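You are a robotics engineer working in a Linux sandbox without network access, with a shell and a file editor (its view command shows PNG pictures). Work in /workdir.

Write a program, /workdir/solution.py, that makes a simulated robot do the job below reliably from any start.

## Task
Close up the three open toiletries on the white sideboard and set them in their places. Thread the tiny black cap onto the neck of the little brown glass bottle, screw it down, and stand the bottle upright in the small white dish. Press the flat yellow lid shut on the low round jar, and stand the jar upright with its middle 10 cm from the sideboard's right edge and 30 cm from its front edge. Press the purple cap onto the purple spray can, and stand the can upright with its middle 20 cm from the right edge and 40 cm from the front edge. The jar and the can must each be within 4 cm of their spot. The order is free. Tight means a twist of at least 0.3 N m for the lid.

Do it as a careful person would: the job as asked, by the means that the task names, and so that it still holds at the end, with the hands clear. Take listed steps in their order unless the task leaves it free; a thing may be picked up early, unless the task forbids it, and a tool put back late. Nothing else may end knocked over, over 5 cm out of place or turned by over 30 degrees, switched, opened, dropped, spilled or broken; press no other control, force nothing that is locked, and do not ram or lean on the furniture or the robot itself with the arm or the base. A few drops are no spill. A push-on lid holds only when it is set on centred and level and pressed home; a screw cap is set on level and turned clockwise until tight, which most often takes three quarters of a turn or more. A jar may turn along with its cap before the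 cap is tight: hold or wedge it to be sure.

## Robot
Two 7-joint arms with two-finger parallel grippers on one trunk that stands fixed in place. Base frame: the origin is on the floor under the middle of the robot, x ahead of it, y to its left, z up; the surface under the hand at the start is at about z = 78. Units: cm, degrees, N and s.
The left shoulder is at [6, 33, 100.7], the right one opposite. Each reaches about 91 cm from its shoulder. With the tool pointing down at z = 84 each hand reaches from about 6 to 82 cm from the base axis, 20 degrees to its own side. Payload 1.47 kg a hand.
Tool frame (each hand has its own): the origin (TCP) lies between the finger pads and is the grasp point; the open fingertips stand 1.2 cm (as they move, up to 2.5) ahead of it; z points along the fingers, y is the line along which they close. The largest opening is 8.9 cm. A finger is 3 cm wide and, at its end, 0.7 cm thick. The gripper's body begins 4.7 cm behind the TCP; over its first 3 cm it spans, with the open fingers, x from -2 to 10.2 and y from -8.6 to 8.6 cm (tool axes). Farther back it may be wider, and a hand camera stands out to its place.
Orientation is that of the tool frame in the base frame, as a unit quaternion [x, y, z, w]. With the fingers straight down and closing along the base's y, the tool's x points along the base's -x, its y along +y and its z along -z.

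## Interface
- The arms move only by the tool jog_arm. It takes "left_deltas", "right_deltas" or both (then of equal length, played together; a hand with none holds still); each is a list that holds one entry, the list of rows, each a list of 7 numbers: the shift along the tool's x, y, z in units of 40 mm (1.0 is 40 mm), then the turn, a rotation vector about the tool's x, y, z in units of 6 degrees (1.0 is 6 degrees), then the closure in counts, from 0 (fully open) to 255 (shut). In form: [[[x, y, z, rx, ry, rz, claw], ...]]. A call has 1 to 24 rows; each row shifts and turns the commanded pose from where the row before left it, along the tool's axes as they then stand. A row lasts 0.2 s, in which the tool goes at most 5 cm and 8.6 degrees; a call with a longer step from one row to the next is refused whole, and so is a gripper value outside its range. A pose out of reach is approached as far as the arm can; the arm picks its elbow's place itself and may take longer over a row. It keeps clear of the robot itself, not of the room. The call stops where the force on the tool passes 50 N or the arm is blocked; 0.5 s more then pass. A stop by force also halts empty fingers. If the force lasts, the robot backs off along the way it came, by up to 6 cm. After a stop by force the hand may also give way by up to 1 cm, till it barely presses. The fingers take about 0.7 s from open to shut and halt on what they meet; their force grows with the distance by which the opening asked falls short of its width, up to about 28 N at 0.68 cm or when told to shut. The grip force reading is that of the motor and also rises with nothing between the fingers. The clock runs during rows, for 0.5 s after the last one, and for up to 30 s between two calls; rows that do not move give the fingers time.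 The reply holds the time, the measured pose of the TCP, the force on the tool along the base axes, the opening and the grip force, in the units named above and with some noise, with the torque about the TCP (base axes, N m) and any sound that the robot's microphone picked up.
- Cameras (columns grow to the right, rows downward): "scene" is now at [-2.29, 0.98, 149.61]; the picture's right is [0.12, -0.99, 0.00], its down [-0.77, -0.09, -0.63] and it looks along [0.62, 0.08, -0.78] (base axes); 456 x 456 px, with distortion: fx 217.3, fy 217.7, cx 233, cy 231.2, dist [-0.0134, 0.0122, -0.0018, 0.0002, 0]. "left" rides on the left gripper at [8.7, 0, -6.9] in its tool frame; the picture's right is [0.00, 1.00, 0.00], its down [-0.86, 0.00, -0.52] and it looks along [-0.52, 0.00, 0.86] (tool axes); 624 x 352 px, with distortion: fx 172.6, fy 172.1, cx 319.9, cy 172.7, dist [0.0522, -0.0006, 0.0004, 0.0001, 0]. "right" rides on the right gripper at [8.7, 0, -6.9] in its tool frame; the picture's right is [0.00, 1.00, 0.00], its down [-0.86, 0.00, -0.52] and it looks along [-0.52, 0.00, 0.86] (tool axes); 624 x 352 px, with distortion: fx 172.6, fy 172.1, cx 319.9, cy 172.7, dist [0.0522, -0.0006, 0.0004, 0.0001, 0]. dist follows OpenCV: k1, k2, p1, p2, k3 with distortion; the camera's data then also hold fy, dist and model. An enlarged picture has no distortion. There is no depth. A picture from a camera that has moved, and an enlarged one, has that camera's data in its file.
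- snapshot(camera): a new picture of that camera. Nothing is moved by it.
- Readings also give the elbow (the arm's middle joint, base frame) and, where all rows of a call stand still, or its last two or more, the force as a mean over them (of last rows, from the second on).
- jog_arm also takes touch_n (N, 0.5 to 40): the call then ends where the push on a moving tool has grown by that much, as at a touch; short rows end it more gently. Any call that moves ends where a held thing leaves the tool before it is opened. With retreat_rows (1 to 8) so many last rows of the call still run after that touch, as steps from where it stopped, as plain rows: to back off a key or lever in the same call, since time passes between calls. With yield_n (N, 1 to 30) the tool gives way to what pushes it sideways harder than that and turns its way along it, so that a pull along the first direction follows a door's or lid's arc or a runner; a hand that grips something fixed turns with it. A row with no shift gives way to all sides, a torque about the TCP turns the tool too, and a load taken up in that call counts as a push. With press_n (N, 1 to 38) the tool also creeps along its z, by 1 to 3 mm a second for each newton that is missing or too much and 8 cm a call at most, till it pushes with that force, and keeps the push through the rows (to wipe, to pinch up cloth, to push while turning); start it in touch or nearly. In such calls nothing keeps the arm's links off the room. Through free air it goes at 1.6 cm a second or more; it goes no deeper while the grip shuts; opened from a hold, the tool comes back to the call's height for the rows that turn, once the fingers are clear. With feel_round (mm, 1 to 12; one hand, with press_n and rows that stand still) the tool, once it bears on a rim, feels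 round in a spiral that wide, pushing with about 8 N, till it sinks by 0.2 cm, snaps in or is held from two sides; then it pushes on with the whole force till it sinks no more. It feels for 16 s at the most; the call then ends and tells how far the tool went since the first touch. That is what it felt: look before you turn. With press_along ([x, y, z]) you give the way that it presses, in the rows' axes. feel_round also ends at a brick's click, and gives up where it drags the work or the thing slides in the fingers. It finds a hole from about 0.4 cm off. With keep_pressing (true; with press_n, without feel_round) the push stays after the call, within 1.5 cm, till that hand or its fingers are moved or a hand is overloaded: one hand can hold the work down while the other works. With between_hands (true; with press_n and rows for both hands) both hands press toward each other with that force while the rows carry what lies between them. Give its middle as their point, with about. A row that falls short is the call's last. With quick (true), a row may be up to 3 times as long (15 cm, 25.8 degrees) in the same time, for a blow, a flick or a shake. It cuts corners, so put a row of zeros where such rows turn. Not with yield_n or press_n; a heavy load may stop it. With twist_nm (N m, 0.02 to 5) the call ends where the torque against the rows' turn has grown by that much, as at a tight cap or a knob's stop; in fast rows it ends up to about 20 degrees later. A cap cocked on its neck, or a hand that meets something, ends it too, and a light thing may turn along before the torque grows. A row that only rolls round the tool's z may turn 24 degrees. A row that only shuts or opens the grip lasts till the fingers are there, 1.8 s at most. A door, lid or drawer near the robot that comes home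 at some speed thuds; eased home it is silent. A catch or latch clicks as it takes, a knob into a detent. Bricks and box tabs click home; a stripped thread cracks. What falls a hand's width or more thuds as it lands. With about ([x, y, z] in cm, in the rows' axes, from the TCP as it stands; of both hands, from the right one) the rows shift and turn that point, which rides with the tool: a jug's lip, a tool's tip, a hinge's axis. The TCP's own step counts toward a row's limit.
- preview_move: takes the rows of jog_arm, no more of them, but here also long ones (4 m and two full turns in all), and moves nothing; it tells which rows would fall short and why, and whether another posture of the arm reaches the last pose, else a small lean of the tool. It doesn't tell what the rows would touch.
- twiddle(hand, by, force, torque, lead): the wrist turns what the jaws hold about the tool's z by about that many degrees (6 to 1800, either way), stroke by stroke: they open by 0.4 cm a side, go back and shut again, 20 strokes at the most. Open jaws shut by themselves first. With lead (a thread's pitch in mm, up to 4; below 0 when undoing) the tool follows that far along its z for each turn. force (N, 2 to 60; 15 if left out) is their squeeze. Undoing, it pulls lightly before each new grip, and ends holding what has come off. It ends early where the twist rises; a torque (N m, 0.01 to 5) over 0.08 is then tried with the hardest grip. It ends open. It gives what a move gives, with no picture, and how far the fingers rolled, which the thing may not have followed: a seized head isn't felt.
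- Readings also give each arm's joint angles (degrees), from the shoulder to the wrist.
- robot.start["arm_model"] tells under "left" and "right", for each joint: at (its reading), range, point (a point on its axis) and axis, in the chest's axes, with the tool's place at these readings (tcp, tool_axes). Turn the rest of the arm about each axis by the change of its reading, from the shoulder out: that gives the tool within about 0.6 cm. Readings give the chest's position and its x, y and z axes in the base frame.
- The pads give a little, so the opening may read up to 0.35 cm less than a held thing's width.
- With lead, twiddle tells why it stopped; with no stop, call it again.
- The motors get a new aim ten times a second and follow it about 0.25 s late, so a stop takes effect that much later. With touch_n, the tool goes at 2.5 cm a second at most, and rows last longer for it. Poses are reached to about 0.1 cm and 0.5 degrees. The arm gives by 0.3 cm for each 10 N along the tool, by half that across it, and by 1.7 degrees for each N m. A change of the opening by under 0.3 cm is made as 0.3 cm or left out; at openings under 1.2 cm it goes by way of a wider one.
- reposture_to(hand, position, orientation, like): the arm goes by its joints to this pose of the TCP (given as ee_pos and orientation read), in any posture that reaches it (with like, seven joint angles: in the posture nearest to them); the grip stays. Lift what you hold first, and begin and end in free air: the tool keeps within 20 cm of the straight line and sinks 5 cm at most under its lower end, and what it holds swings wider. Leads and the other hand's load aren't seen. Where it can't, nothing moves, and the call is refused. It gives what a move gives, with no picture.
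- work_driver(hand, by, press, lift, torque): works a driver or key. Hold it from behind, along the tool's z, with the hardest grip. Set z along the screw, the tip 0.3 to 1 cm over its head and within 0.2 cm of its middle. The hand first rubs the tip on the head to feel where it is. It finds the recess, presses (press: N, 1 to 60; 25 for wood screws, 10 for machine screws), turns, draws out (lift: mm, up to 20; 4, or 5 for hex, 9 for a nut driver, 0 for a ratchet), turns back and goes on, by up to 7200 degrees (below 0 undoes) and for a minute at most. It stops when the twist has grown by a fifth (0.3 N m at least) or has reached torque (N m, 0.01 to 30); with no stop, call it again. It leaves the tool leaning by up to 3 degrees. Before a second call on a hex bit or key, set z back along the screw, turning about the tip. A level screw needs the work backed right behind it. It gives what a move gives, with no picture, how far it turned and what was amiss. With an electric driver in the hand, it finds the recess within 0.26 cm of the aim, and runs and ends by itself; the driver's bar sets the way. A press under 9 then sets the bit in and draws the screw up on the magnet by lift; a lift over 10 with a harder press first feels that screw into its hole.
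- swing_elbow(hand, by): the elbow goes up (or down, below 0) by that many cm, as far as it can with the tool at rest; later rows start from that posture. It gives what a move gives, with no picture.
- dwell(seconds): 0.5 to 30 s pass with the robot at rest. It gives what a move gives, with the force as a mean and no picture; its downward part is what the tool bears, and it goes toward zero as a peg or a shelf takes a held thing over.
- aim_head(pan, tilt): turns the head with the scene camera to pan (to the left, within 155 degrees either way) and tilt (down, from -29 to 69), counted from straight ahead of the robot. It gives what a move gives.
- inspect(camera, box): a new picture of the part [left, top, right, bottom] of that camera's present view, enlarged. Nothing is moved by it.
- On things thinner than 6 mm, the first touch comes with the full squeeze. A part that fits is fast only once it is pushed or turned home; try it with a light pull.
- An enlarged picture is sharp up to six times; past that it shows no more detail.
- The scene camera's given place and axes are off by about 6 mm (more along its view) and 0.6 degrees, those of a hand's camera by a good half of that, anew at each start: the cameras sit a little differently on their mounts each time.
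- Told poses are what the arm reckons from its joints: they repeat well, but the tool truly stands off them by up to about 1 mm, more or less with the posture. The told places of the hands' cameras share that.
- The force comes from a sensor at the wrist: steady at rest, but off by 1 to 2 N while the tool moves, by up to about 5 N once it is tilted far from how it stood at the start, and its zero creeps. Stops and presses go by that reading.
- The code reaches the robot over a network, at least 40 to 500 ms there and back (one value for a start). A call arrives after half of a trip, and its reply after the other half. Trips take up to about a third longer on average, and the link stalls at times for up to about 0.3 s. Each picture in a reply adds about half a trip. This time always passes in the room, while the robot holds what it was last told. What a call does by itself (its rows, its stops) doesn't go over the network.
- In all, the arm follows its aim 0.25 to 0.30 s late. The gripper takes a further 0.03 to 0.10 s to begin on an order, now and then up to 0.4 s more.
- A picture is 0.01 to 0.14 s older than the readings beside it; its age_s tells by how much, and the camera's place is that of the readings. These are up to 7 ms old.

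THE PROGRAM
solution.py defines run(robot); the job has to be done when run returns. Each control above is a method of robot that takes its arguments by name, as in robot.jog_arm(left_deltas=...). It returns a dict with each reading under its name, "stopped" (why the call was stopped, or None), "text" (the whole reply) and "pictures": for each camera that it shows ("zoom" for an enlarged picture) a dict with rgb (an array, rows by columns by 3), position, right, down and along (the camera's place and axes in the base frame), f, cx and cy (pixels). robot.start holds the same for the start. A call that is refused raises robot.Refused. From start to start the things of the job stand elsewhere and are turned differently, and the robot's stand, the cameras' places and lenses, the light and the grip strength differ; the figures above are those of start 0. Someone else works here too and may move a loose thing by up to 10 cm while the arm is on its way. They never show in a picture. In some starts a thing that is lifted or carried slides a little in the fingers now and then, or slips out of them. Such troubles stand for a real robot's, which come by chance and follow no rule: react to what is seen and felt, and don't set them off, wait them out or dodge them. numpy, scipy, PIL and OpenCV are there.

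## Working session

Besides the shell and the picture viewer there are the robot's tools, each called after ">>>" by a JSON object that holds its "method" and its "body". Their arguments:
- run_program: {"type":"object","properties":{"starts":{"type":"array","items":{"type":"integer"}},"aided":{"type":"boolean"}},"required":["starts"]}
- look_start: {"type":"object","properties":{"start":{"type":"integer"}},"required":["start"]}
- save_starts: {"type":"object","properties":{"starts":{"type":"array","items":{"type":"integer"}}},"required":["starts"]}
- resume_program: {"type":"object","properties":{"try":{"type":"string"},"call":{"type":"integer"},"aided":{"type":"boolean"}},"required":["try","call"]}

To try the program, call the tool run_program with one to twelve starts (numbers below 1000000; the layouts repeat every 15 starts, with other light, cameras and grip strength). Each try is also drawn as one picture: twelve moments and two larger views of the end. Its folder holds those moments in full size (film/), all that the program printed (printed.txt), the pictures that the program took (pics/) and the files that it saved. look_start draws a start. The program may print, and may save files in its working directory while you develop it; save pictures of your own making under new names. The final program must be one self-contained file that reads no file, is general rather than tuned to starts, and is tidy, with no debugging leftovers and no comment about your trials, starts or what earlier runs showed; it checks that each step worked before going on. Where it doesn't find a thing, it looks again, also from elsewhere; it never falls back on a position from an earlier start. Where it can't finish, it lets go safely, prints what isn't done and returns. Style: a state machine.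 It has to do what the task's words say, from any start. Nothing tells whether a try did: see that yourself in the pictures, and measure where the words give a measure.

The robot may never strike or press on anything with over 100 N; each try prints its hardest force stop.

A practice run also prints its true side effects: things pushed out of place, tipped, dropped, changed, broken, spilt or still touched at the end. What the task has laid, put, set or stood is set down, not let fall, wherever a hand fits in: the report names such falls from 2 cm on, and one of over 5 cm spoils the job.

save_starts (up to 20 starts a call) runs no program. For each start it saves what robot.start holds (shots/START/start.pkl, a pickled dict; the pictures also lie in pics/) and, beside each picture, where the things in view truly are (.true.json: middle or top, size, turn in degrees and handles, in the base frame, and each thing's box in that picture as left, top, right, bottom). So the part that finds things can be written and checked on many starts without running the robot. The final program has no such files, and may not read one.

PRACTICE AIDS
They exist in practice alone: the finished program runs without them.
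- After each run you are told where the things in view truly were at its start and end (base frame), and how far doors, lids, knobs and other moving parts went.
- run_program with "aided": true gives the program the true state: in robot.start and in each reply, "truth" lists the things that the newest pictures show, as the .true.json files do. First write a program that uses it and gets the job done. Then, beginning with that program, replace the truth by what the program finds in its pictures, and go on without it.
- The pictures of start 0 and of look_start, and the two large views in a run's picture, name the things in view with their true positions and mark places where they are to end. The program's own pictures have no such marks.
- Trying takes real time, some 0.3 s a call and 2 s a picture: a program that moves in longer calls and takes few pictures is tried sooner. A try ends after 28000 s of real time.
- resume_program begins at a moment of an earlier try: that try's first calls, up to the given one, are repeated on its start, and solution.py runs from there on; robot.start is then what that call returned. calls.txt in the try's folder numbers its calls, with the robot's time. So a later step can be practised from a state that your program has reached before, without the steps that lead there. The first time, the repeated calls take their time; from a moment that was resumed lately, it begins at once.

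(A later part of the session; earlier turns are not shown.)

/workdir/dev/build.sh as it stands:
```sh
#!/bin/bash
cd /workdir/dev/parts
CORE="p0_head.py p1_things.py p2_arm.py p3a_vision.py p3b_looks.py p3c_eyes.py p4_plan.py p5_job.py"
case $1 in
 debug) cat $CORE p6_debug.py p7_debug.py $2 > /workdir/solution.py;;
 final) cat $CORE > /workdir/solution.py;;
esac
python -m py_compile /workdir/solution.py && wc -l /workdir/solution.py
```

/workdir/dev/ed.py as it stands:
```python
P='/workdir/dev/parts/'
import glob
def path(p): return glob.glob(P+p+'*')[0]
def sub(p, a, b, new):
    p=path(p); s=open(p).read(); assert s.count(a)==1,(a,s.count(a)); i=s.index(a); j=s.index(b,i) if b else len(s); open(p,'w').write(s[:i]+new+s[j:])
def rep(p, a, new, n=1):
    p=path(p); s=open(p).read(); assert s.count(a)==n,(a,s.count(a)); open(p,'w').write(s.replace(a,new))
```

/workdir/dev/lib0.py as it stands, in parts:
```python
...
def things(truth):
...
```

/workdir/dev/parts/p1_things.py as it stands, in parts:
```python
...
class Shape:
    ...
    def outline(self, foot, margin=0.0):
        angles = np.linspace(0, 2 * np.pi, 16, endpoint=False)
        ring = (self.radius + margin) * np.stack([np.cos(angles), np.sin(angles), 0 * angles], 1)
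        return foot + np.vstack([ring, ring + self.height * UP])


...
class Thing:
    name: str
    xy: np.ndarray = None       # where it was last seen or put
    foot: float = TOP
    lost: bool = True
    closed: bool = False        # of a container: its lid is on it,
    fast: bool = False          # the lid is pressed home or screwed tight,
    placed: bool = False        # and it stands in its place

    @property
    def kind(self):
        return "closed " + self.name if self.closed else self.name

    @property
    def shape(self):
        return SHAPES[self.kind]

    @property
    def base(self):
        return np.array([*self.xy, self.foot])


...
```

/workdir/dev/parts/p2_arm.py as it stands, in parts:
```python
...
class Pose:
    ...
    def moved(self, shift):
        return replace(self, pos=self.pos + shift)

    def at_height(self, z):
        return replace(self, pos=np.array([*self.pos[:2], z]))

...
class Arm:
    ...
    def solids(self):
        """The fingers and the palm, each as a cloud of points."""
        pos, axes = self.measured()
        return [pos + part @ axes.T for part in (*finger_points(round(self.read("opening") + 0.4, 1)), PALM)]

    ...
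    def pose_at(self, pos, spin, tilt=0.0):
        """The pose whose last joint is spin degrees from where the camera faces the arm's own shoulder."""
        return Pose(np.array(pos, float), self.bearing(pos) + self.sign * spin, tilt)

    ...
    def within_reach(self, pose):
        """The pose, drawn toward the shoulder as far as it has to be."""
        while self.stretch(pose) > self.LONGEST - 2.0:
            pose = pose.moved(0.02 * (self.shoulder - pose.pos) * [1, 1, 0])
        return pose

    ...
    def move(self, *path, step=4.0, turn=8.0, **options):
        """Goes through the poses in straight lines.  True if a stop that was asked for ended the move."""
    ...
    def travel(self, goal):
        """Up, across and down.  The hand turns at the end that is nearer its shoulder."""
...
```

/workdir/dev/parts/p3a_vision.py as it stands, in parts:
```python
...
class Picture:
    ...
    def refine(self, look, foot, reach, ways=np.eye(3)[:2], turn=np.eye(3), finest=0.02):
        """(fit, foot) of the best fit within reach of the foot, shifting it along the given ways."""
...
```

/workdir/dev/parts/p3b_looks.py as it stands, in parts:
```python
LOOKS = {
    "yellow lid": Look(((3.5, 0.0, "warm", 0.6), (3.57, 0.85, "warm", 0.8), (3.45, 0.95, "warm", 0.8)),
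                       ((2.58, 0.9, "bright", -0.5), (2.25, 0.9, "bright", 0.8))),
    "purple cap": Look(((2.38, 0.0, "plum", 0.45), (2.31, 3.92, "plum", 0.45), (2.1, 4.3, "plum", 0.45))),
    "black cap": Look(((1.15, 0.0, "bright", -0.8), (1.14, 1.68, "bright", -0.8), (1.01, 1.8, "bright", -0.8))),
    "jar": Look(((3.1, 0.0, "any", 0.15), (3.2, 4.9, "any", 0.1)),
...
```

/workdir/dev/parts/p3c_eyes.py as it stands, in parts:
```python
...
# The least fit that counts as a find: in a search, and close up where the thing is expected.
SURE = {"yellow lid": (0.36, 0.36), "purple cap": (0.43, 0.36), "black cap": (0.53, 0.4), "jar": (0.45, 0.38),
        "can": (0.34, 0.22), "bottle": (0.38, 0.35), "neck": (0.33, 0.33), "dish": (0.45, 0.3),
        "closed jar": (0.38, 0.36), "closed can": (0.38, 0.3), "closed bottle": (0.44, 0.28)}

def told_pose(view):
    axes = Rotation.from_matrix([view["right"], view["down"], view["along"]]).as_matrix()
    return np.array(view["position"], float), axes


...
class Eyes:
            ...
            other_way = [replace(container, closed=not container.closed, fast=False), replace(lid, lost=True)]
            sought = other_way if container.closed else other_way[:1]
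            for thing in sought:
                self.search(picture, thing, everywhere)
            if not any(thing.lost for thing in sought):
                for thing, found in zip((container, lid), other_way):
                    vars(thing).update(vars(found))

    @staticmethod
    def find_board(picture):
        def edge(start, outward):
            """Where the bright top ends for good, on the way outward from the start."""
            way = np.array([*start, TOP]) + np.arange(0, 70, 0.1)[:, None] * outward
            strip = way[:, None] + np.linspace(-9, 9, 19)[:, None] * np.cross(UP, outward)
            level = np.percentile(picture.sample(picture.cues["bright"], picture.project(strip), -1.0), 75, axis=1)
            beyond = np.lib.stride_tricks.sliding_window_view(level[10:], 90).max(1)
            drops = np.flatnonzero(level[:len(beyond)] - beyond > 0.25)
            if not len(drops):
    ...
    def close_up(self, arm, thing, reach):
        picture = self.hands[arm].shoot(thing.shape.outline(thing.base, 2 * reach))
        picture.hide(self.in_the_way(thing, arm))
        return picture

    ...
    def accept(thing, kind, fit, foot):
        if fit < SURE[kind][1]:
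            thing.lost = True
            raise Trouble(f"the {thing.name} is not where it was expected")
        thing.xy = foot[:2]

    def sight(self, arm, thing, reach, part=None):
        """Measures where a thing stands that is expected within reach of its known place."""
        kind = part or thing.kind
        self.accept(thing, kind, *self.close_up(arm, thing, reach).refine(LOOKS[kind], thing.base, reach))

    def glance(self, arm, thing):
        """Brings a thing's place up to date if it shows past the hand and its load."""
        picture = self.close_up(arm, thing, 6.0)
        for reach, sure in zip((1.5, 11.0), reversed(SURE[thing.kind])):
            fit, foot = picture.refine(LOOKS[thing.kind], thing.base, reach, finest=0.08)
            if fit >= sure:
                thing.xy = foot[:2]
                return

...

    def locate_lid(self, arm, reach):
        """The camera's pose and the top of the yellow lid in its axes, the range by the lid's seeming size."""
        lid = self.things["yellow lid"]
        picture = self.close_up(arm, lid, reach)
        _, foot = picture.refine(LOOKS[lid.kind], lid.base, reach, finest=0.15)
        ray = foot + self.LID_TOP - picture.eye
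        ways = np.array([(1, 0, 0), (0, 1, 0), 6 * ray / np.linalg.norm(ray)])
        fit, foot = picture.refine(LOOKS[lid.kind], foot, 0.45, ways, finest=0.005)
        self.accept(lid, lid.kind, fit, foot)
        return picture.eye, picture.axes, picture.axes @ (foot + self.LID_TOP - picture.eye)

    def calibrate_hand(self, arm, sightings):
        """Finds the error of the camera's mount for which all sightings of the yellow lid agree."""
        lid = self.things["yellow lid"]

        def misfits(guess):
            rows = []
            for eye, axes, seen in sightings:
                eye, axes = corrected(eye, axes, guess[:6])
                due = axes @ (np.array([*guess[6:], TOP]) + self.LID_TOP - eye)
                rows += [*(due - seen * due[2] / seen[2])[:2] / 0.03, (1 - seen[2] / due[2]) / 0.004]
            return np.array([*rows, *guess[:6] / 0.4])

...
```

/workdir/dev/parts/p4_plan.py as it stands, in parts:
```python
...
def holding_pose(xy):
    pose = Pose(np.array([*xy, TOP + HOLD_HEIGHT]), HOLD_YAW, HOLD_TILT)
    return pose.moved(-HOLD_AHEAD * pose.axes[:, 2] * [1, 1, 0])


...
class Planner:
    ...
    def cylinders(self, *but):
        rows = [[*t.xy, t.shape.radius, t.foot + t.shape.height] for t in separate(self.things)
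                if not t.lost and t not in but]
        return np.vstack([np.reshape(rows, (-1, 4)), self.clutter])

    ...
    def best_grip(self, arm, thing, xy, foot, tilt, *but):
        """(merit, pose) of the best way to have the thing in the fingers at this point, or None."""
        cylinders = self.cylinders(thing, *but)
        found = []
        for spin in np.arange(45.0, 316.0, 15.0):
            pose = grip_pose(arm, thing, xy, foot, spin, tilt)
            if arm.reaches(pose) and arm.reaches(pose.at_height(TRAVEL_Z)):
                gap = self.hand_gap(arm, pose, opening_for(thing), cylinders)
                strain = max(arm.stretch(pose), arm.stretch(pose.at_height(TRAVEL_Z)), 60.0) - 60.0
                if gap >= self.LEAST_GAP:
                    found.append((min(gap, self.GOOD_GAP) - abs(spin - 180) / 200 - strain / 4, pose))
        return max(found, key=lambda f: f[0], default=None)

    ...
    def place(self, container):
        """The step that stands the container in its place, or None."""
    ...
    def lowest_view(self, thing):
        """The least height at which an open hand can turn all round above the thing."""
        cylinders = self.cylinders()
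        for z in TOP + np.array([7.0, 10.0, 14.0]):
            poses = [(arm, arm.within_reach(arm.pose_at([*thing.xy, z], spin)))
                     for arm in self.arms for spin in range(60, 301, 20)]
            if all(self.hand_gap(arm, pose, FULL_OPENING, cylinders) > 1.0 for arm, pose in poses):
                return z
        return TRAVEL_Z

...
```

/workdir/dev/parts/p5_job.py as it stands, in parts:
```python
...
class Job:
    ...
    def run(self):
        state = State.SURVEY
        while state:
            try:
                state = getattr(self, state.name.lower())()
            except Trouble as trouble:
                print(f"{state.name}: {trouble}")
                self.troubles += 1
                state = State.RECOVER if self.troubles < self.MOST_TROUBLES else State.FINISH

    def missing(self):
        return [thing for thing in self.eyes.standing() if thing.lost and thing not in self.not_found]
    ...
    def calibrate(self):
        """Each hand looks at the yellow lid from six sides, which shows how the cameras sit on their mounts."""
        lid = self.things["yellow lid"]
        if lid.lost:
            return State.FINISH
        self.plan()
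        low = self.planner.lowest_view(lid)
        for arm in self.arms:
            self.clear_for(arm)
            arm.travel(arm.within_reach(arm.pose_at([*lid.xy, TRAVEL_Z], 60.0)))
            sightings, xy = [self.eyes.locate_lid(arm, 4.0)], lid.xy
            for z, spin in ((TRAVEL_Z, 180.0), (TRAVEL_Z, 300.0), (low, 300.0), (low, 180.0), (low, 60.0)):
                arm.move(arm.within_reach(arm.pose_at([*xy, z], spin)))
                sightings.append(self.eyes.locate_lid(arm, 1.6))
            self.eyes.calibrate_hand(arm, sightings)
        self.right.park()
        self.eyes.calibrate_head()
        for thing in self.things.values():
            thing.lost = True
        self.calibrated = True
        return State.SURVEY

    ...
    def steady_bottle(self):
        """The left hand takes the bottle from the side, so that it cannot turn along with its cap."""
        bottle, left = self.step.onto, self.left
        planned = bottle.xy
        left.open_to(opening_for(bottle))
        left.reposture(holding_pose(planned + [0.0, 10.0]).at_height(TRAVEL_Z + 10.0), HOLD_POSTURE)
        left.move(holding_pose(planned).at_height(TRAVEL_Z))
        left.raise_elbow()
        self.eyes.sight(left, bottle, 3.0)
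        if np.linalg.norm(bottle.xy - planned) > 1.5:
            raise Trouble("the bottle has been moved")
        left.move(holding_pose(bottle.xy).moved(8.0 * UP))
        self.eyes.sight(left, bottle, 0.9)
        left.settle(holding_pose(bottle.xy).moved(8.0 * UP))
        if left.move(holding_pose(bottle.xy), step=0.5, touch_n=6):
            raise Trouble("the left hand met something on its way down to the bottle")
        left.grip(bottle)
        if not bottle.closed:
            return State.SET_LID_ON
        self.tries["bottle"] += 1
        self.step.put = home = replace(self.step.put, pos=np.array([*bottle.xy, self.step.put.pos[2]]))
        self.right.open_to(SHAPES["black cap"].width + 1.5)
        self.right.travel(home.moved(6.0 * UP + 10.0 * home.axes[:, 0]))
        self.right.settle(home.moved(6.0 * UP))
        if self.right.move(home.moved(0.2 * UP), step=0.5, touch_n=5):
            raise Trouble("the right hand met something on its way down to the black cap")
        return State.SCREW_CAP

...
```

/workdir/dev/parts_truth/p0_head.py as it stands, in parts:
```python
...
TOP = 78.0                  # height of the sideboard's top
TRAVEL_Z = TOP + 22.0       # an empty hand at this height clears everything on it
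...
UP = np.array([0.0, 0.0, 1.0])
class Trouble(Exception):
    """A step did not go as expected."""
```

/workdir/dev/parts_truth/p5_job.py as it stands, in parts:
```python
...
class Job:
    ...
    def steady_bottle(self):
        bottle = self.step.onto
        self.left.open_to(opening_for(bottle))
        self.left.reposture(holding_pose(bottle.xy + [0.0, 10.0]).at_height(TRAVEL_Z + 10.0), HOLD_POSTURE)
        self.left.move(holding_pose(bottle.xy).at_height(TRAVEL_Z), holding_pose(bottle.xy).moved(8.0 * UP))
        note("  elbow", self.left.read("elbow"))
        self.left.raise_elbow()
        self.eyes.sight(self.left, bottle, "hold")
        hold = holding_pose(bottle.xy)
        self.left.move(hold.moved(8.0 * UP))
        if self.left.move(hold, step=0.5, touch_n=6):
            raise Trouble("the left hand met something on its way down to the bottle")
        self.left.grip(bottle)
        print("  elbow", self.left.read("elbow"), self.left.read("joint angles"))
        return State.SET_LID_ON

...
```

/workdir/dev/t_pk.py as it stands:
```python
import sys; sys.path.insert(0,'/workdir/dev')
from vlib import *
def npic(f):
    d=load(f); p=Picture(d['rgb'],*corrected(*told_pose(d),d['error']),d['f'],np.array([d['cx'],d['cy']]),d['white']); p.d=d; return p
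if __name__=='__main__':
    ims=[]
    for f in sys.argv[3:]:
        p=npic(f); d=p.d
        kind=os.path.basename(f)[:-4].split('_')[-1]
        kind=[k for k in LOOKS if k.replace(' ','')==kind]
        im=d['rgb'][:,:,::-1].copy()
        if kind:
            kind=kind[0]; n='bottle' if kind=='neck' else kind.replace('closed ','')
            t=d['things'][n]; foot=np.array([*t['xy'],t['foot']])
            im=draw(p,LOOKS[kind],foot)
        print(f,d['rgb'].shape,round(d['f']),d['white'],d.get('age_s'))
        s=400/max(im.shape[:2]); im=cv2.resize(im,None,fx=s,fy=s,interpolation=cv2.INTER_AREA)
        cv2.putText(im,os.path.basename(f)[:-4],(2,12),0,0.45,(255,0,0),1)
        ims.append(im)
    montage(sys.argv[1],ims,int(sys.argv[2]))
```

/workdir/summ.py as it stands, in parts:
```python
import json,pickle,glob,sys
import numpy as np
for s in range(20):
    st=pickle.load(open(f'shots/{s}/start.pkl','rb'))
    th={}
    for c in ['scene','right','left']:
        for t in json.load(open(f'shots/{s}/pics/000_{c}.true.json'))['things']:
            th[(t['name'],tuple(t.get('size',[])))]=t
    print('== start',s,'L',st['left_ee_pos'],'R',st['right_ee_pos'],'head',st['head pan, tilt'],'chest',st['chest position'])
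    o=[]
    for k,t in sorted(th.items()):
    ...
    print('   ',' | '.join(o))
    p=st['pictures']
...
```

>>> {"method": "run_program", "body": {"starts": [6,7,8,9,10,11,12,14], "aided": true}}

```text
start 6: the program ran to its end; ended at 483 s after 243 calls; force stops 0; side effects: none; picture: runs/020_start6/film.png
truly, at the start (base frame, cm): oil dropper bottle middle [58.0, 11.1, 82.0], turned -149.0 degrees; trinket dish middle [81.4, 5.9, 79.2], turned -159.0 degrees; body butter jar middle [58.7, -7.8, 80.5], turned -33.0 degrees; hair spray can middle [53.9, 23.4, 85.7], turned -25.0 degrees; lid middle [46.0, 20.0, 80.1], turned -90.0 degrees; lid middle [46.0, -10.0, 78.5], turned -90.0 degrees; lid middle [47.0, 5.0, 78.9], turned -90.0 degrees
truly, at the end (base frame, cm): oil dropper bottle middle [81.9, 6.0, 82.8], turned -126.0 degrees; trinket dish middle [81.4, 5.9, 79.2], turned -159.0 degrees; body butter jar middle [64.7, -19.8, 80.5], turned -47.0 degrees; white sideboard top top [68.0, 45.0, 78.0], turned -90.0 degrees; hair spray can middle [74.9, -9.7, 85.7], turned -56.0 degrees; tail comb middle [39.5, -57.0, 75.9], turned -82.0 degrees
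truly, parts that move: sideboard right door turns from 0 (shut) to 88 (open) degrees: 0 at the start, 0 to 0 on the way, 0 at the end; sideboard top drawer slides from 0 (shut) to 400 (open) mm: 0 at the start, 0 to 0 on the way, 0 at the end
All three are closed and stand in their places.

start 7: the program ran to its end; ended at 440 s after 244 calls; force stops 0; side effects: none; picture: runs/020_start7/film.png
truly, at the start (base frame, cm): oil dropper bottle middle [56.7, 3.5, 82.0], turned -157.0 degrees; trinket dish middle [86.7, -2.1, 79.2], turned 2.0 degrees; body butter jar middle [57.0, -14.0, 80.5], turned -150.0 degrees; white sideboard top top [68.0, 40.0, 78.0], turned -90.0 degrees; hair spray can middle [69.3, 12.7, 85.7], turned -3.0 degrees; lid middle [46.0, 15.0, 80.1], turned -90.0 degrees; lid middle [46.0, -15.0, 78.5], turned -90.0 degrees; lid middle [47.0, 0.0, 78.9], turned -90.0 degrees
truly, at the end (base frame, cm): oil dropper bottle middle [86.9, -2.1, 82.8], turned 162.0 degrees; trinket dish middle [86.7, -2.1, 79.2], turned 2.0 degrees; body butter jar middle [64.7, -24.8, 80.5], turned -161.0 degrees; white sideboard top top [68.0, 40.0, 78.0], turned -90.0 degrees; hair spray can middle [75.0, -14.7, 85.7], turned -24.0 degrees; tail comb middle [39.5, -62.0, 75.9], turned -82.0 degrees; lid middle [64.7, -24.8, 82.8], turned -107.0 degrees
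truly, parts that move: sideboard right door turns from 0 (shut) to 88 (open) degrees: 0 at the start, 0 to 0 on the way, 0 at the end; sideboard top drawer slides from 0 (shut) to 400 (open) mm: 0 at the start, 0 to 0 on the way, 0 at the end
All three are closed and stand in their places.

start 8: the program ran to its end; ended at 539 s after 245 calls; force stops 0; side effects: none; picture: runs/020_start8/film.png
truly, at the start (base frame, cm): oil dropper bottle middle [64.1, 10.3, 82.0], turned 26.0 degrees; trinket dish middle [77.2, 16.9, 79.2], turned -20.0 degrees; body butter jar middle [58.8, -6.8, 80.5], turned 60.0 degrees; white sideboard top top [68.0, 45.0, 78.0], turned -90.0 degrees; hair spray can middle [55.8, 16.6, 85.7], turned 164.0 degrees; lid middle [46.0, 20.0, 80.1], turned -90.0 degrees; lid middle [47.0, 5.0, 78.9], turned -90.0 degrees; lid middle [46.0, -10.0, 78.5], turned -90.0 degrees
truly, at the end (base frame, cm): oil dropper bottle middle [77.4, 16.9, 82.8], turned 30.0 degrees; trinket dish middle [77.2, 16.9, 79.2], turned -20.0 degrees; body butter jar middle [64.6, -20.2, 80.5], turned 46.0 degrees; white sideboard top top [68.0, 45.0, 78.0], turned -90.0 degrees; hair spray can middle [74.5, -10.1, 85.7], turned 136.0 degrees; tail comb middle [39.5, -57.0, 75.9], turned -82.0 degrees
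truly, parts that move: sideboard right door turns from 0 (shut) to 88 (open) degrees: 0 at the start, 0 to 0 on the way, 0 at the end; sideboard top drawer slides from 0 (shut) to 400 (open) mm: 0 at the start, 0 to 0 on the way, 0 at the end
All three are closed and stand in their places.

start 9: the program ran to its end; ended at 465 s after 246 calls; force stops 0; side effects: none; picture: runs/020_start9/film.png
truly, at the start (base frame, cm): oil dropper bottle middle [62.6, -11.6, 82.0], turned 81.0 degrees; trinket dish middle [75.8, 14.8, 79.2], turned -86.0 degrees; body butter jar middle [51.4, -12.6, 80.5], turned -97.0 degrees; white sideboard top top [63.0, 45.0, 78.0], turned -90.0 degrees; hair spray can middle [47.9, 4.4, 85.7], turned -146.0 degrees; lid middle [41.0, 20.0, 80.1], turned -90.0 degrees; lid middle [42.0, 5.0, 78.9], turned -90.0 degrees; lid middle [41.0, -10.0, 78.5], turned -90.0 degrees
truly, at the end (base frame, cm): oil dropper bottle middle [76.0, 14.8, 82.8], turned 65.0 degrees; trinket dish middle [75.8, 14.8, 79.2], turned -86.0 degrees; body butter jar middle [59.8, -19.8, 80.5], turned -90.0 degrees; white sideboard top top [63.0, 45.0, 78.0], turned -90.0 degrees; hair spray can middle [69.7, -9.9, 85.7], turned -168.0 degrees; tail comb middle [34.5, -57.0, 75.9], turned -82.0 degrees; lid middle [59.8, -19.8, 82.8], turned -78.0 degrees
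truly, parts that move: sideboard right door turns from 0 (shut) to 88 (open) degrees: 0 at the start, 0 to 0 on the way, 0 at the end; sideboard top drawer slides from 0 (shut) to 400 (open) mm: 0 at the start, 0 to 0 on the way, 0 at the end
All three are closed and stand in their places.

start 10: the program ran to its end; ended at 446 s after 242 calls; force stops 0; side effects: none; picture: runs/020_start10/film.png
truly, at the start (base frame, cm): oil dropper bottle middle [52.8, -11.6, 82.0], turned -91.0 degrees; trinket dish middle [80.9, -14.1, 79.2], turned 164.0 degrees; body butter jar middle [48.4, -22.4, 80.5], turned -103.0 degrees; white sideboard top top [58.0, 35.0, 78.0], turned -90.0 degrees; hair spray can middle [41.4, 24.4, 85.7], turned 50.0 degrees; lid middle [36.0, 10.0, 80.1], turned -90.0 degrees; lid middle [36.0, -20.0, 78.5], turned -90.0 degrees; lid middle [37.0, -5.0, 78.9], turned -90.0 degrees
truly, at the end (base frame, cm): oil dropper bottle middle [81.2, -14.1, 82.8], turned -100.0 degrees; trinket dish middle [80.9, -14.1, 79.2], turned 164.0 degrees; body butter jar middle [54.6, -30.3, 80.5], turned -114.0 degrees; white sideboard top top [58.0, 35.0, 78.0], turned -90.0 degrees; hair spray can middle [64.6, -20.1, 85.7], turned 4.0 degrees; lid middle [54.6, -30.3, 82.8], turned -95.0 degrees; lid middle [64.6, -20.1, 92.4], turned -112.0 degrees; hairbrush middle [61.3, 38.6, 79.6], turned 9.0 degrees
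truly, parts that move: sideboard right door turns from 0 (shut) to 88 (open) degrees: 0 at the start, 0 to 0 on the way, 0 at the end; sideboard top drawer slides from 0 (shut) to 400 (open) mm: 0 at the start, 0 to 0 on the way, 0 at the end
All three are closed and stand in their places.

start 11: the program ran to its end; ended at 437 s after 242 calls; force stops 0; side effects: none; picture: runs/020_start11/film.png
truly, at the start (base frame, cm): oil dropper bottle middle [56.9, -22.3, 82.0], turned 148.0 degrees; trinket dish middle [82.3, -12.1, 79.2], turned -22.0 degrees; body butter jar middle [47.4, -17.1, 80.5], turned -107.0 degrees; white sideboard top top [58.0, 35.0, 78.0], turned -90.0 degrees; hair spray can middle [45.7, 16.3, 85.7], turned -168.0 degrees; lid middle [36.0, 10.0, 80.1], turned -90.0 degrees; lid middle [36.0, -20.0, 78.5], turned -90.0 degrees; lid middle [37.0, -5.0, 78.9], turned -90.0 degrees; hairbrush middle [62.4, 24.0, 79.6], turned 1.0 degrees; hair clump middle [69.6, 24.2, 81.4]
truly, at the end (base frame, cm): oil dropper bottle middle [82.5, -11.9, 82.8], turned 91.0 degrees; trinket dish middle [82.3, -12.1, 79.2], turned -22.0 degrees; body butter jar middle [54.8, -29.8, 80.5], turned 146.0 degrees; white sideboard top top [58.0, 35.0, 78.0], turned -90.0 degrees; hair spray can middle [64.6, -19.7, 85.7], turned 153.0 degrees; lid middle [54.8, -29.8, 82.8], turned 161.0 degrees; lid middle [64.6, -19.7, 92.4], turned -129.0 degrees; hairbrush middle [61.3, 38.6, 79.6], turned 9.0 degrees
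truly, parts that move: sideboard right door turns from 0 (shut) to 88 (open) degrees: 0 at the start, 0 to 0 on the way, 0 at the end; sideboard top drawer slides from 0 (shut) to 400 (open) mm: 0 at the start, 0 to 0 on the way, 0 at the end
All three are closed and stand in their places.

start 12: the program ran to its end; ended at 1098 s after 536 calls; force stops 0; side effects: none; picture: runs/020_start12/film.png
truly, at the start (base frame, cm): oil dropper bottle middle [29.7, 1.4, 82.0], turned -19.0 degrees; trinket dish middle [84.3, 20.9, 79.2], turned -145.0 degrees; body butter jar middle [47.5, -12.6, 80.5], turned -135.0 degrees; white sideboard top top [58.0, 45.0, 78.0], turned -90.0 degrees; hair spray can middle [39.3, -1.2, 85.7], turned 42.0 degrees; lid middle [36.0, -10.0, 78.5], turned -90.0 degrees; lid middle [37.0, 5.0, 78.9], turned -90.0 degrees; lid middle [36.0, 20.0, 80.1], turned -90.0 degrees
truly, at the end (base frame, cm): oil dropper bottle middle [84.8, 21.2, 82.8], turned -9.0 degrees; trinket dish middle [84.3, 20.9, 79.2], turned -145.0 degrees; body butter jar middle [54.6, -20.3, 80.5], turned -145.0 degrees; white sideboard top top [58.0, 45.0, 78.0], turned -90.0 degrees; hair spray can middle [64.5, -10.2, 85.7], turned 20.0 degrees; lid middle [54.6, -20.3, 82.8], turned -112.0 degrees; tail comb middle [29.5, -57.0, 75.9], turned -82.0 degrees
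truly, parts that move: sideboard top drawer slides from 0 (shut) to 400 (open) mm: 0 at the start, 0 to 0 on the way, 0 at the end; sideboard right door turns from 0 (shut) to 88 (open) degrees: 0 at the start, 0 to 0 on the way, 0 at the end
CALIBRATE: the yellow lid is not where it was expected
CALIBRATE: the yellow lid is not where it was expected
CALIBRATE: the yellow lid is not where it was expected
CALIBRATE: the yellow lid is not where it was expected
CALIBRATE: the yellow lid is not where it was expected
CALIBRATE: the yellow lid is not where it was expected
CALIBRATE: the yellow lid is not where it was expected
CALIBRATE: the yellow lid is not where it was expected
CALIBRATE: the yellow lid is not where it was expected
CALIBRATE: the yellow lid is not where it was expected
CALIBRATE: the yellow lid is not where it was expected
CALIBRATE: the yellow lid is not where it was expected
CALIBRATE: the yellow lid is not where it was expected
CALIBRATE: the yellow lid is not where it was expected
CALIBRATE: the yellow lid is not where it was expected
CALIBRATE: the yellow lid is not where it was expected
CALIBRATE: the yellow lid is not where it was expected
CALIBRATE: the yellow lid is not where it was expected
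CALIBRATE: the yellow lid is not where it was expected
CALIBRATE: the yellow lid is not where it was expected
CALIBRATE: the yellow lid is not where it was expected
STEADY_BOTTLE: the bottle is not where it was expected
All three are closed and stand in their places.

start 14: the program ran to its end; ended at 452 s after 242 calls; force stops 0; side effects: none; picture: runs/020_start14/film.png
truly, at the start (base frame, cm): oil dropper bottle middle [66.9, -5.6, 82.0], turned -27.0 degrees; trinket dish middle [79.0, 21.6, 79.2], turned -59.0 degrees; body butter jar middle [56.9, -12.0, 80.5], turned -13.0 degrees; white sideboard top top [68.0, 45.0, 78.0], turned -90.0 degrees; hair spray can middle [66.8, 11.0, 85.7], turned -148.0 degrees; lid middle [46.0, 20.0, 80.1], turned -90.0 degrees; lid middle [47.0, 5.0, 78.9], turned -90.0 degrees; lid middle [46.0, -10.0, 78.5], turned -90.0 degrees
truly, at the end (base frame, cm): oil dropper bottle middle [79.2, 21.6, 82.8], turned 7.0 degrees; trinket dish middle [79.0, 21.6, 79.2], turned -59.0 degrees; body butter jar middle [64.5, -20.1, 80.5], turned 4.0 degrees; white sideboard top top [68.0, 45.0, 78.0], turned -90.0 degrees; hair spray can middle [74.5, -9.9, 85.7], turned -166.0 degrees; tail comb middle [39.5, -57.0, 75.9], turned -82.0 degrees
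truly, parts that move: sideboard right door turns from 0 (shut) to 88 (open) degrees: 0 at the start, 0 to 0 on the way, 0 at the end; sideboard top drawer slides from 0 (shut) to 400 (open) mm: 0 at the start, 0 to 0 on the way, 0 at the end
All three are closed and stand in their places.
```

```bash
cd /workdir; python dev/summ.py '020*' | cut -c1-700
```

```text
020_start10 press_lid h 0.07, turned 0 | press_lid h 0.15, turned 0 | screw_cap h 0.25, turned 0 | leave_bottle h 0.39, turned 262 | glance right fit 0.37 [ 81.04 -14.32] [ 0.14 -0.22] | glance right fit 0.35 [ 81.04 -14.24] [ 0.14 -0.14]
020_start11 press_lid h 0.08, turned 0 | press_lid h 0.49, turned 0 | screw_cap h 0.21, turned 0 | leave_bottle h 0.33, turned 262 | glance right fit 0.42 [ 82.36 -12.07] [0.06 0.03] | glance right fit 0.37 [ 82.36 -11.99] [0.06 0.11]
020_start12 sight left yellow lid 1.6 fit 0.31 [ 35.39 -10.16] LOST [-0.67 -0.17] | TROUBLE the yellow lid is not where it was expected | sight left yellow lid 1.6 fit 0.30 [ 35.41 -10.08] LOST [-0.67 -0.15] | TROUBLE the yellow lid is not where it was expected | sight left yellow lid 1.6 fit 0.24 [ 35.38 -10.16] LOST [-0.67 -0.16] | TROUBLE the yellow lid is not where it was expected | sight left yellow lid 1.6 fit 0.35 [ 35.37 -10.21] LOST [-0.67 -0.14] | TROUBLE the yellow lid is not where it was expected | sight left yellow lid 1.6 fit 0.23 [ 35.41 -10.11] LOST [-0.66 -0.16] | TROUBLE the yellow lid is not where it was expected | sight left yellow lid 1.6 fit 0.29 [ 35.42 -10.13] LOST [-
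020_start14 press_lid h 0.05, turned 0 | press_lid h 0.64, turned 0 | screw_cap h 0.26, turned 0 | leave_bottle h 0.35, turned 261 | glance left fit 0.36 [79.09 21.89] [0.09 0.29] | glance left fit 0.44 [79.01 21.74] [0.01 0.14]
020_start6 press_lid h 0.08, turned 0 | press_lid h 0.59, turned 0 | screw_cap h 0.25, turned 0 | leave_bottle h 0.34, turned 272 | glance left fit 0.35 [81.45  6.  ] [0.05 0.1 ] | glance left fit 0.36 [81.45  5.92] [0.05 0.02]
020_start7 press_lid h -0.43, turned 0 | press_lid h 0.57, turned 0 | screw_cap h 0.23, turned 0 | leave_bottle h 0.32, turned 268 | glance right fit 0.45 [86.62 -2.19] [-0.08 -0.09] | glance right fit 0.13 [86.39 -2.27] [-0.08 -0.09]
020_start8 press_lid h 0.11, turned 0 | press_lid h 0.12, turned 0 | screw_cap h 0.23, turned 0 | leave_bottle h 0.33, turned 263 | glance left fit 0.39 [77.36 17.11] [0.16 0.21] | glance left fit 0.41 [77.29 16.96] [0.09 0.06]
020_start9 press_lid h 0.08, turned 0 | press_lid h 0.60, turned 0 | screw_cap h 0.24, turned 0 | leave_bottle h 0.33, turned 261 | glance left fit 0.38 [76.03 15.18] [0.23 0.38] | glance left fit 0.44 [75.95 14.95] [0.15 0.15]
('search', True, 'black cap') 78 fit min 0.71 med 0.74 
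('search', True, 'bottle') 79 fit min 0.45 med 0.55 
('search', True, 'can') 37 fit min 0.48 med 0.50 
('search', True, 'closed bottle') 16 fit min 0.51 med 0.60 
('search', True, 'closed can') 58 fit min 0.46 med 0.57 
('search', True, 'closed jar') 42 fit min 0.53 med 0.58 
('search', True, 'dish') 95 fit min 0.51 med 0.58 
('search', True, 'jar') 53 fit min 0.60 med 0.62 
('search', True, 'purple cap') 37 fit min 0.58 med 0.62 
('search', True, 'yellow lid') 53 fit min 0.60 med 0.67 
('sight', False, 'black cap') 19 fit min 0.49 med 0.58 err med 0.11 max 0.20
('sight', False, 'bottle') 41 fit min 0.28 med 0.57 err med 0.17 max 0.34
('sight', False, 'can') 16 fit min 0.29 med 0.38 err med 0.13 max 0.18
('sight', False, 'closed bottle') 24 fit min 0.42 med 0.48 err med 0.23 max 0.32
('sight', False, 'closed can') 32 fit min 0.36 med 0.43 err med 0.16 max 0.27
('sight', False, 'closed jar') 32 fit min 0.42 med 0.58 err med 0.10 max 0.30
('sight', False, 'jar') 16 fit min 0.49 med 0.55 err med 0.09 max 0.10
('sight', False, 'neck') 8 fit min 0.45 med 0.47 err med 0.07 max 0.12
('sight', False, 'purple cap') 16 fit min 0.40 med 0.45 err med 0.15 max 0.19
('sight', False, 'yellow lid') 196 fit min 0.23 med 0.64 err med 0.06 max 0.16
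```

```bash
cd /workdir; grep '@' runs/020_start12/log.txt | grep -v 'search head' > /tmp/l; head -12 /tmp/l | cut -c1-140; grep -n -A22 -B3 'mount left' /tmp/l | head -30| cut -c1-140; grep -B6 -A22 'TROUBLE the bottle' /tmp/l| cut -c1-140; python dev/t_pk.py a 4 $(ls runs/020_start12/*sight*yellow*.pkl | head -4) $(ls runs/020_start12/*sight*_bottle*.pkl | tail -4)
```

```text
@ STATE survey 1.2 
@ STATE calibrate 15.9 
@ sight left yellow lid 4.0 fit 0.68 [ 36.37 -10.39]  [ 0.37 -0.39]
@ sight left yellow lid 1.6 fit 0.60 [36.02 -9.35]  [0.02 0.65]
@ sight left yellow lid 1.6 fit 0.64 [ 35.33 -10.17]  [-0.67 -0.17]
@ sight left yellow lid 1.6 fit 0.31 [ 35.39 -10.16] LOST [-0.67 -0.17]
@ TROUBLE the yellow lid is not where it was expected
@ STATE recover 46.9 
@ STATE survey 46.9 
@ STATE calibrate 54.1 
@ sight left yellow lid 4.0 fit 0.68 [ 36.38 -10.38]  [ 0.38 -0.38]
@ sight left yellow lid 1.6 fit 0.58 [36.04 -9.34]  [0.04 0.66]
174-@ sight left yellow lid 1.6 fit 0.37 [ 35.38 -10.22]  [-0.62 -0.22]
175-@ sight left yellow lid 1.6 fit 0.66 [36.03 -9.41]  [0.03 0.59]
176-@ sight left yellow lid 1.6 fit 0.66 [ 36.36 -10.3 ]  [ 0.36 -0.3 ]
177:@ mount left [ 0.22  0.07 -1.01  0.08 -0.39 -0.24]
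178-@ sight right yellow lid 4.0 fit 0.67 [ 35.89 -10.04]  [-0.11 -0.04]
179-@ sight right yellow lid 1.6 fit 0.64 [ 36.01 -10.08]  [ 0.01 -0.08]
180-@ sight right yellow lid 1.6 fit 0.49 [ 35.94 -10.13]  [-0.06 -0.13]
181-@ sight right yellow lid 1.6 fit 0.58 [ 35.91 -10.08]  [-0.09 -0.08]
182-@ sight right yellow lid 1.6 fit 0.57 [ 35.98 -10.08]  [-0.02 -0.08]
183-@ sight right yellow lid 1.6 fit 0.66 [ 35.95 -10.04]  [-0.05 -0.04]
184-@ mount right [-0.06  0.37 -0.98  0.55 -0.05 -0.05]
185-@ STATE survey 675.0 
186-@ STATE choose 675.0 
187-@ STATE approach 675.0 ('purple cap', 'right', 0.0, [39.6, -1.2, 90.3], 'h 17.09', 'turned 0')
188-@ sight right purple cap 3.0 fit 0.46 [35.95 19.87]  [-0.05 -0.13]
189-@ sight right purple cap 0.9 fit 0.40 [35.98 19.83]  [-0.02 -0.17]
190-@ STATE take 694.8 ('purple cap', 'right', 0.0, [39.6, -1.2, 90.3], 'h -6.02', 'turned 0')
191-@ STATE carry 699.6 ('purple cap', 'right', 0.0, [39.6, -1.2, 90.3], 'h -12.27', 'turned 0')
192-@ watch purple cap 0.0
193-@ watch purple cap 0.0
194-@ watch purple cap 0.0
195-@ STATE set_lid_on 706.8 ('purple cap', 'right', 0.0, [39.6, -1.2, 90.3], 'h 4.71', 'turned 0')
196-@ sight right can 2.0 fit 0.37 [39.19 -1.31]  [-0.11 -0.11]
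197-@ sight right can 0.6 fit 0.34 [39.19 -1.34]  [-0.11 -0.14]
198-@ STATE press_lid 717.2 ('purple cap', 'right', 0.0, [39.6, -1.2, 90.3], 'h 0.06', 'turned 0')
199-@ sight right closed can 0.9 fit 0.40 [39.12 -1.37]  [-0.18 -0.07]
@ STATE carry 872.9 ('black cap', 'right', 0.0, [42.3, -3.4, 84.6], 'h -6.56', 'turned 0')
@ watch black cap 0.0
@ watch black cap 0.0
@ watch black cap 0.0
@ STATE steady_bottle 883.0 ('black cap', 'right', 0.0, [42.3, -3.4, 84.6], 'h -2.58', 'turned 0')
@ sight left bottle 3.0 fit 0.28 [42.32 -2.75] LOST [-0.12 -0.19]
@ TROUBLE the bottle is not where it was expected
@ STATE recover 889.2 ('black cap', 'right', 0.0, [42.3, -3.4, 84.6], 'h -2.59', 'turned 0')
@ STATE survey 890.3 
@ STATE choose 903.2 
@ STATE carry 903.2 ('black cap', 'right', 0.0, [36.2, 5.6, 78.0], 'h 29.84', 'turned 0')
@ watch black cap 0.0
@ watch black cap 0.0
@ watch black cap 0.0
@ STATE set_down 917.1 ('black cap', 'right', 0.0, [36.2, 5.6, 78.0], 'h 3.07', 'turned 0')
@ sight right black cap 0.9 fit 0.50 [36.23  5.66]  [-0.07 -0.14]
@ STATE survey 923.2 
@ STATE choose 928.7 
@ STATE approach 928.7 ('black cap', 'right', 0.0, [42.4, -3.2, 84.6], 'h 23.42', 'turned 0')
@ sight right black cap 3.0 fit 0.60 [36.23  5.75]  [-0.07 -0.05]
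@ sight right black cap 0.9 fit 0.52 [36.19  5.66]  [-0.11 -0.14]
@ STATE take 939.7 ('black cap', 'right', 0.0, [42.4, -3.2, 84.6], 'h -2.06', 'turned 0')
@ STATE carry 944.1 ('black cap', 'right', 0.0, [42.4, -3.2, 84.6], 'h -6.56', 'turned 0')
@ watch black cap 0.0
@ watch black cap 0.0
@ watch black cap 0.0
@ STATE steady_bottle 953.3 ('black cap', 'right', 0.0, [42.4, -3.2, 84.6], 'h -2.51', 'turned 0')
@ sight left bottle 3.0 fit 0.43 [42.36 -2.77]  [-0.04  0.43]
@ sight left bottle 0.9 fit 0.57 [42.38 -2.87]  [-0.02  0.33]
runs/020_start12/010_sight4.0_yellowlid.pkl (350, 624, 3) 418 [130. 135. 129.] 0.043
runs/020_start12/012_sight1.6_yellowlid.pkl (350, 624, 3) 737 [130. 135. 129.] 0.047
runs/020_start12/014_sight1.6_yellowlid.pkl (350, 624, 3) 713 [130. 135. 129.] 0.046
runs/020_start12/016_sight1.6_yellowlid.pkl (350, 624, 3) 585 [130. 135. 129.] 0.04
runs/020_start12/401_sight0.9_bottle.pkl (350, 624, 3) 665 [136. 139. 131.] 0.036
runs/020_start12/423_sight3.0_bottle.pkl (350, 624, 3) 529 [130. 135. 129.] 0.018
runs/020_start12/461_sight3.0_bottle.pkl (350, 624, 3) 524 [130. 135. 129.] 0.037
runs/020_start12/463_sight0.9_bottle.pkl (350, 624, 3) 566 [130. 135. 129.] 0.027
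```

View /workdir/view/a.png

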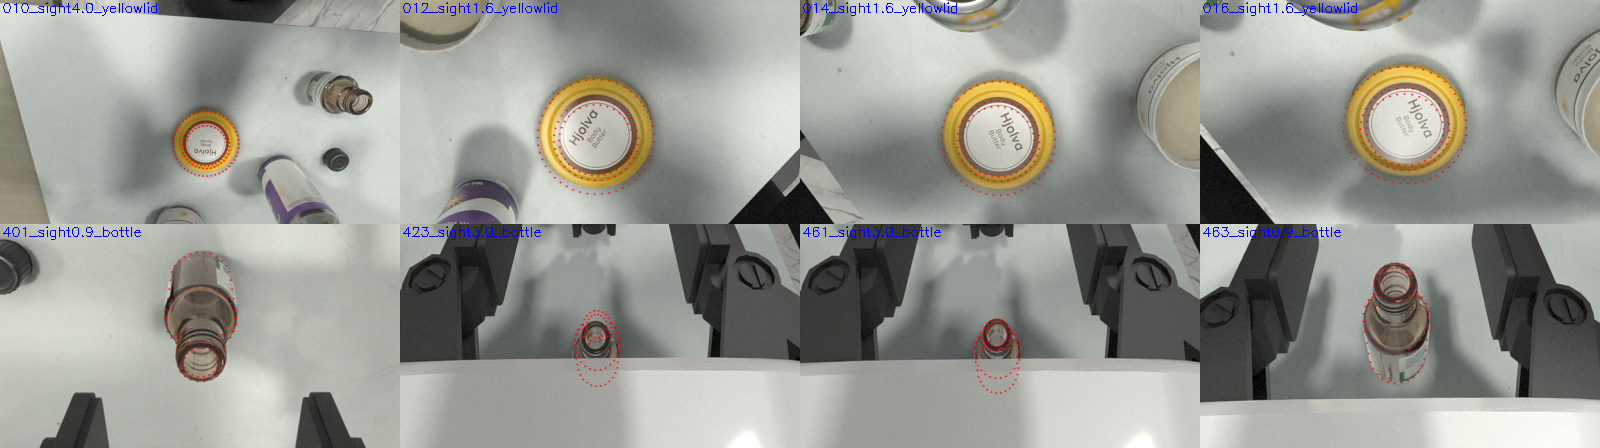

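```bash
cd /workdir; grep '@ search' runs/020_start12/log.txt | head -7; cat > dev/t_cal.py <<'EOF'
from t_pk import *
ims=[]
for f in sorted(glob.glob(f'/workdir/runs/020_start12/*sight*.pkl'))[:4]:
    p=npic(f); d=p.d; t=d['things']['yellow lid']; base=np.array([*t['xy'],TOP]); look=LOOKS['yellow lid']
    for hide in (0,1):
        if hide: p.hide([Thing(**t).shape.outline(Thing(**t).base,0.3) for n,t in d['things'].items() if n not in ('yellow lid','dish')])
        f1,foot=p.refine(look,base,1.6,finest=0.15)
        ray=foot+0.9*UP-p.eye
        ways=np.array([(1,0,0),(0,1,0),6*ray/np.linalg.norm(ray)])
        f2,foot2=p.refine(look,foot,0.45,ways,finest=0.005)
        print(f[14:],'%.2f %.2f'%(f1,f2),foot2.round(2),'range %.1f'%np.linalg.norm(ray), p.hidden.mean())
EOF
cd dev; python t_cal.py
```

```text
@ search head yellow lid 35 fit 0.68 [ 35.26 -11.09]  [-0.74 -1.09]
@ search head purple cap 35 fit 0.62 [35.23 19.21]  [-0.77 -0.79]
@ search head can 35 fit 0.50 [38.97 -2.06]  [-0.33 -0.86]
@ search head bottle 35 fit 0.56 [28.92  0.54]  [-0.78 -0.86]
@ search head jar 35 fit 0.62 [ 47.11 -13.68]  [-0.39 -1.08]
@ search head dish 35 fit 0.52 [83.31 19.94]  [-0.99 -0.96]
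@ search head black cap 35 fit 0.74 [36.27  4.06]  [-0.73 -0.94]
020_start12/010_sight4.0_yellowlid.pkl 0.58 0.68 [ 36.37 -10.39  77.01] range 29.8 0.0
020_start12/010_sight4.0_yellowlid.pkl 0.58 0.68 [ 36.37 -10.39  77.01] range 29.8 0.11883242
020_start12/012_sight1.6_yellowlid.pkl 0.42 0.60 [36.02 -9.35 76.99] range 29.6 0.0
020_start12/012_sight1.6_yellowlid.pkl 0.42 0.60 [36.02 -9.35 76.99] range 29.6 0.093630955
020_start12/014_sight1.6_yellowlid.pkl 0.46 0.64 [ 35.33 -10.18  77.  ] range 29.4 0.0
020_start12/014_sight1.6_yellowlid.pkl 0.47 0.64 [ 35.33 -10.17  77.03] range 29.4 0.24281135
020_start12/016_sight1.6_yellowlid.pkl 0.40 0.54 [ 35.39 -10.16  77.15] range 21.8 0.0
020_start12/016_sight1.6_yellowlid.pkl 0.26 0.31 [ 35.39 -10.16  77.17] range 21.8 0.46391025
```

```bash
cd /workdir/dev; python - <<'EOF'
from ed import *
sub('p3c','SURE = {','\n\n\ndef told_pose','''SURE = {"yellow lid": (0.36, 0.33), "purple cap": (0.43, 0.3), "black cap": (0.53, 0.36), "jar": (0.45, 0.34),
        "can": (0.34, 0.2), "bottle": (0.38, 0.32), "neck": (0.33, 0.31), "dish": (0.45, 0.3),
        "closed jar": (0.38, 0.33), "closed can": (0.38, 0.27), "closed bottle": (0.44, 0.27)}''')
sub('p3c','    @staticmethod\n    def accept(','    def glance(','''    def sight(self, arm, thing, reach, part=None):
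        """Measures where a thing stands that is expected within reach of its known place."""
        kind = part or thing.kind
        fit, foot = self.close_up(arm, thing, reach).refine(LOOKS[kind], thing.base, reach)
        if fit < SURE[kind][1]:
            thing.lost = True
            raise Trouble(f"the {thing.name} is not where it was expected")
        thing.xy = foot[:2]

''')
sub('p3c','    def locate_lid(','        def misfits','''    def locate_lid(self, arm, reach):
        """The camera's pose and the top of the yellow lid in its axes (the range by its seeming size), or None."""
        lid = self.things["yellow lid"]
        picture = self.close_up(arm, lid, reach)
        picture.hide(arm.solids())
        _, foot = picture.refine(LOOKS[lid.kind], lid.base, reach, finest=0.15)
        ray = foot + self.LID_TOP - picture.eye
        ways = np.array([(1, 0, 0), (0, 1, 0), 6 * ray / np.linalg.norm(ray)])
        fit, foot = picture.refine(LOOKS[lid.kind], foot, 0.45, ways, finest=0.005)
        if fit < SURE[lid.kind][0]:
            return None
        lid.xy = foot[:2]
        return picture.eye, picture.axes, picture.axes @ (foot + self.LID_TOP - picture.eye)

    def calibrate_hand(self, arm, sightings):
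        """Finds the error of the camera's mount for which all sightings of the yellow lid agree."""
        lid = self.things["yellow lid"]
        if len(sightings) < 4:
            lid.lost = True
            raise Trouble("the yellow lid is not where it was expected")

''')
sub('p5','            arm.travel(arm.within_reach(arm.pose_at([*lid.xy, TRAVEL_Z], 60.0)))','            self.eyes.calibrate_hand','''            arm.travel(arm.within_reach(arm.pose_at([*lid.xy, TRAVEL_Z], 60.0)))
            sightings = []
            for z, spin in zip([TRAVEL_Z] * 3 + [low] * 3, (60.0, 180.0, 300.0, 300.0, 180.0, 60.0)):
                if sightings or z == TRAVEL_Z:
                    arm.move(arm.within_reach(arm.pose_at([*lid.xy, z], spin)))
                    sighting = self.eyes.locate_lid(arm, 2.0 if sightings else 4.0)
                    sightings += [sighting] if sighting else []
''')
rep('p4',"FULL_OPENING, cylinders) > 1.0 for arm","FULL_OPENING, cylinders) > 1.6 for arm")
rep('p5','''        left.move(holding_pose(planned).at_height(TRAVEL_Z))
''','''        left.move(holding_pose(planned + [0.0, 6.0]).at_height(TRAVEL_Z))
''')
rep('p5','''        left.move(holding_pose(bottle.xy).moved(8.0 * UP))
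        self.eyes''','''        left.move(holding_pose(bottle.xy).at_height(TRAVEL_Z), holding_pose(bottle.xy).moved(8.0 * UP))
        self.eyes''')
rep('p1','''# and it stands in its place
''','''# and it stands in its place
    setbacks: int = 0           # steps with it that went wrong
''')
rep('p4','''        cylinders = self.cylinders(thing, *but)
        found = []
''','''        cylinders = self.cylinders(thing, *but)
        liked = (180, 240, 120)[thing.setbacks % 3]     # after a setback, the hand comes from another side
        found = []
''')
rep('p4',"abs(spin - 180) / 200","abs(spin - liked) / 200")
rep('p5','''                self.troubles += 1
''','''                self.troubles += 1
                if self.step:
                    self.step.thing.setbacks += 1
''')
EOF
./build.sh debug
```

```text
1473 /workdir/solution.py
```

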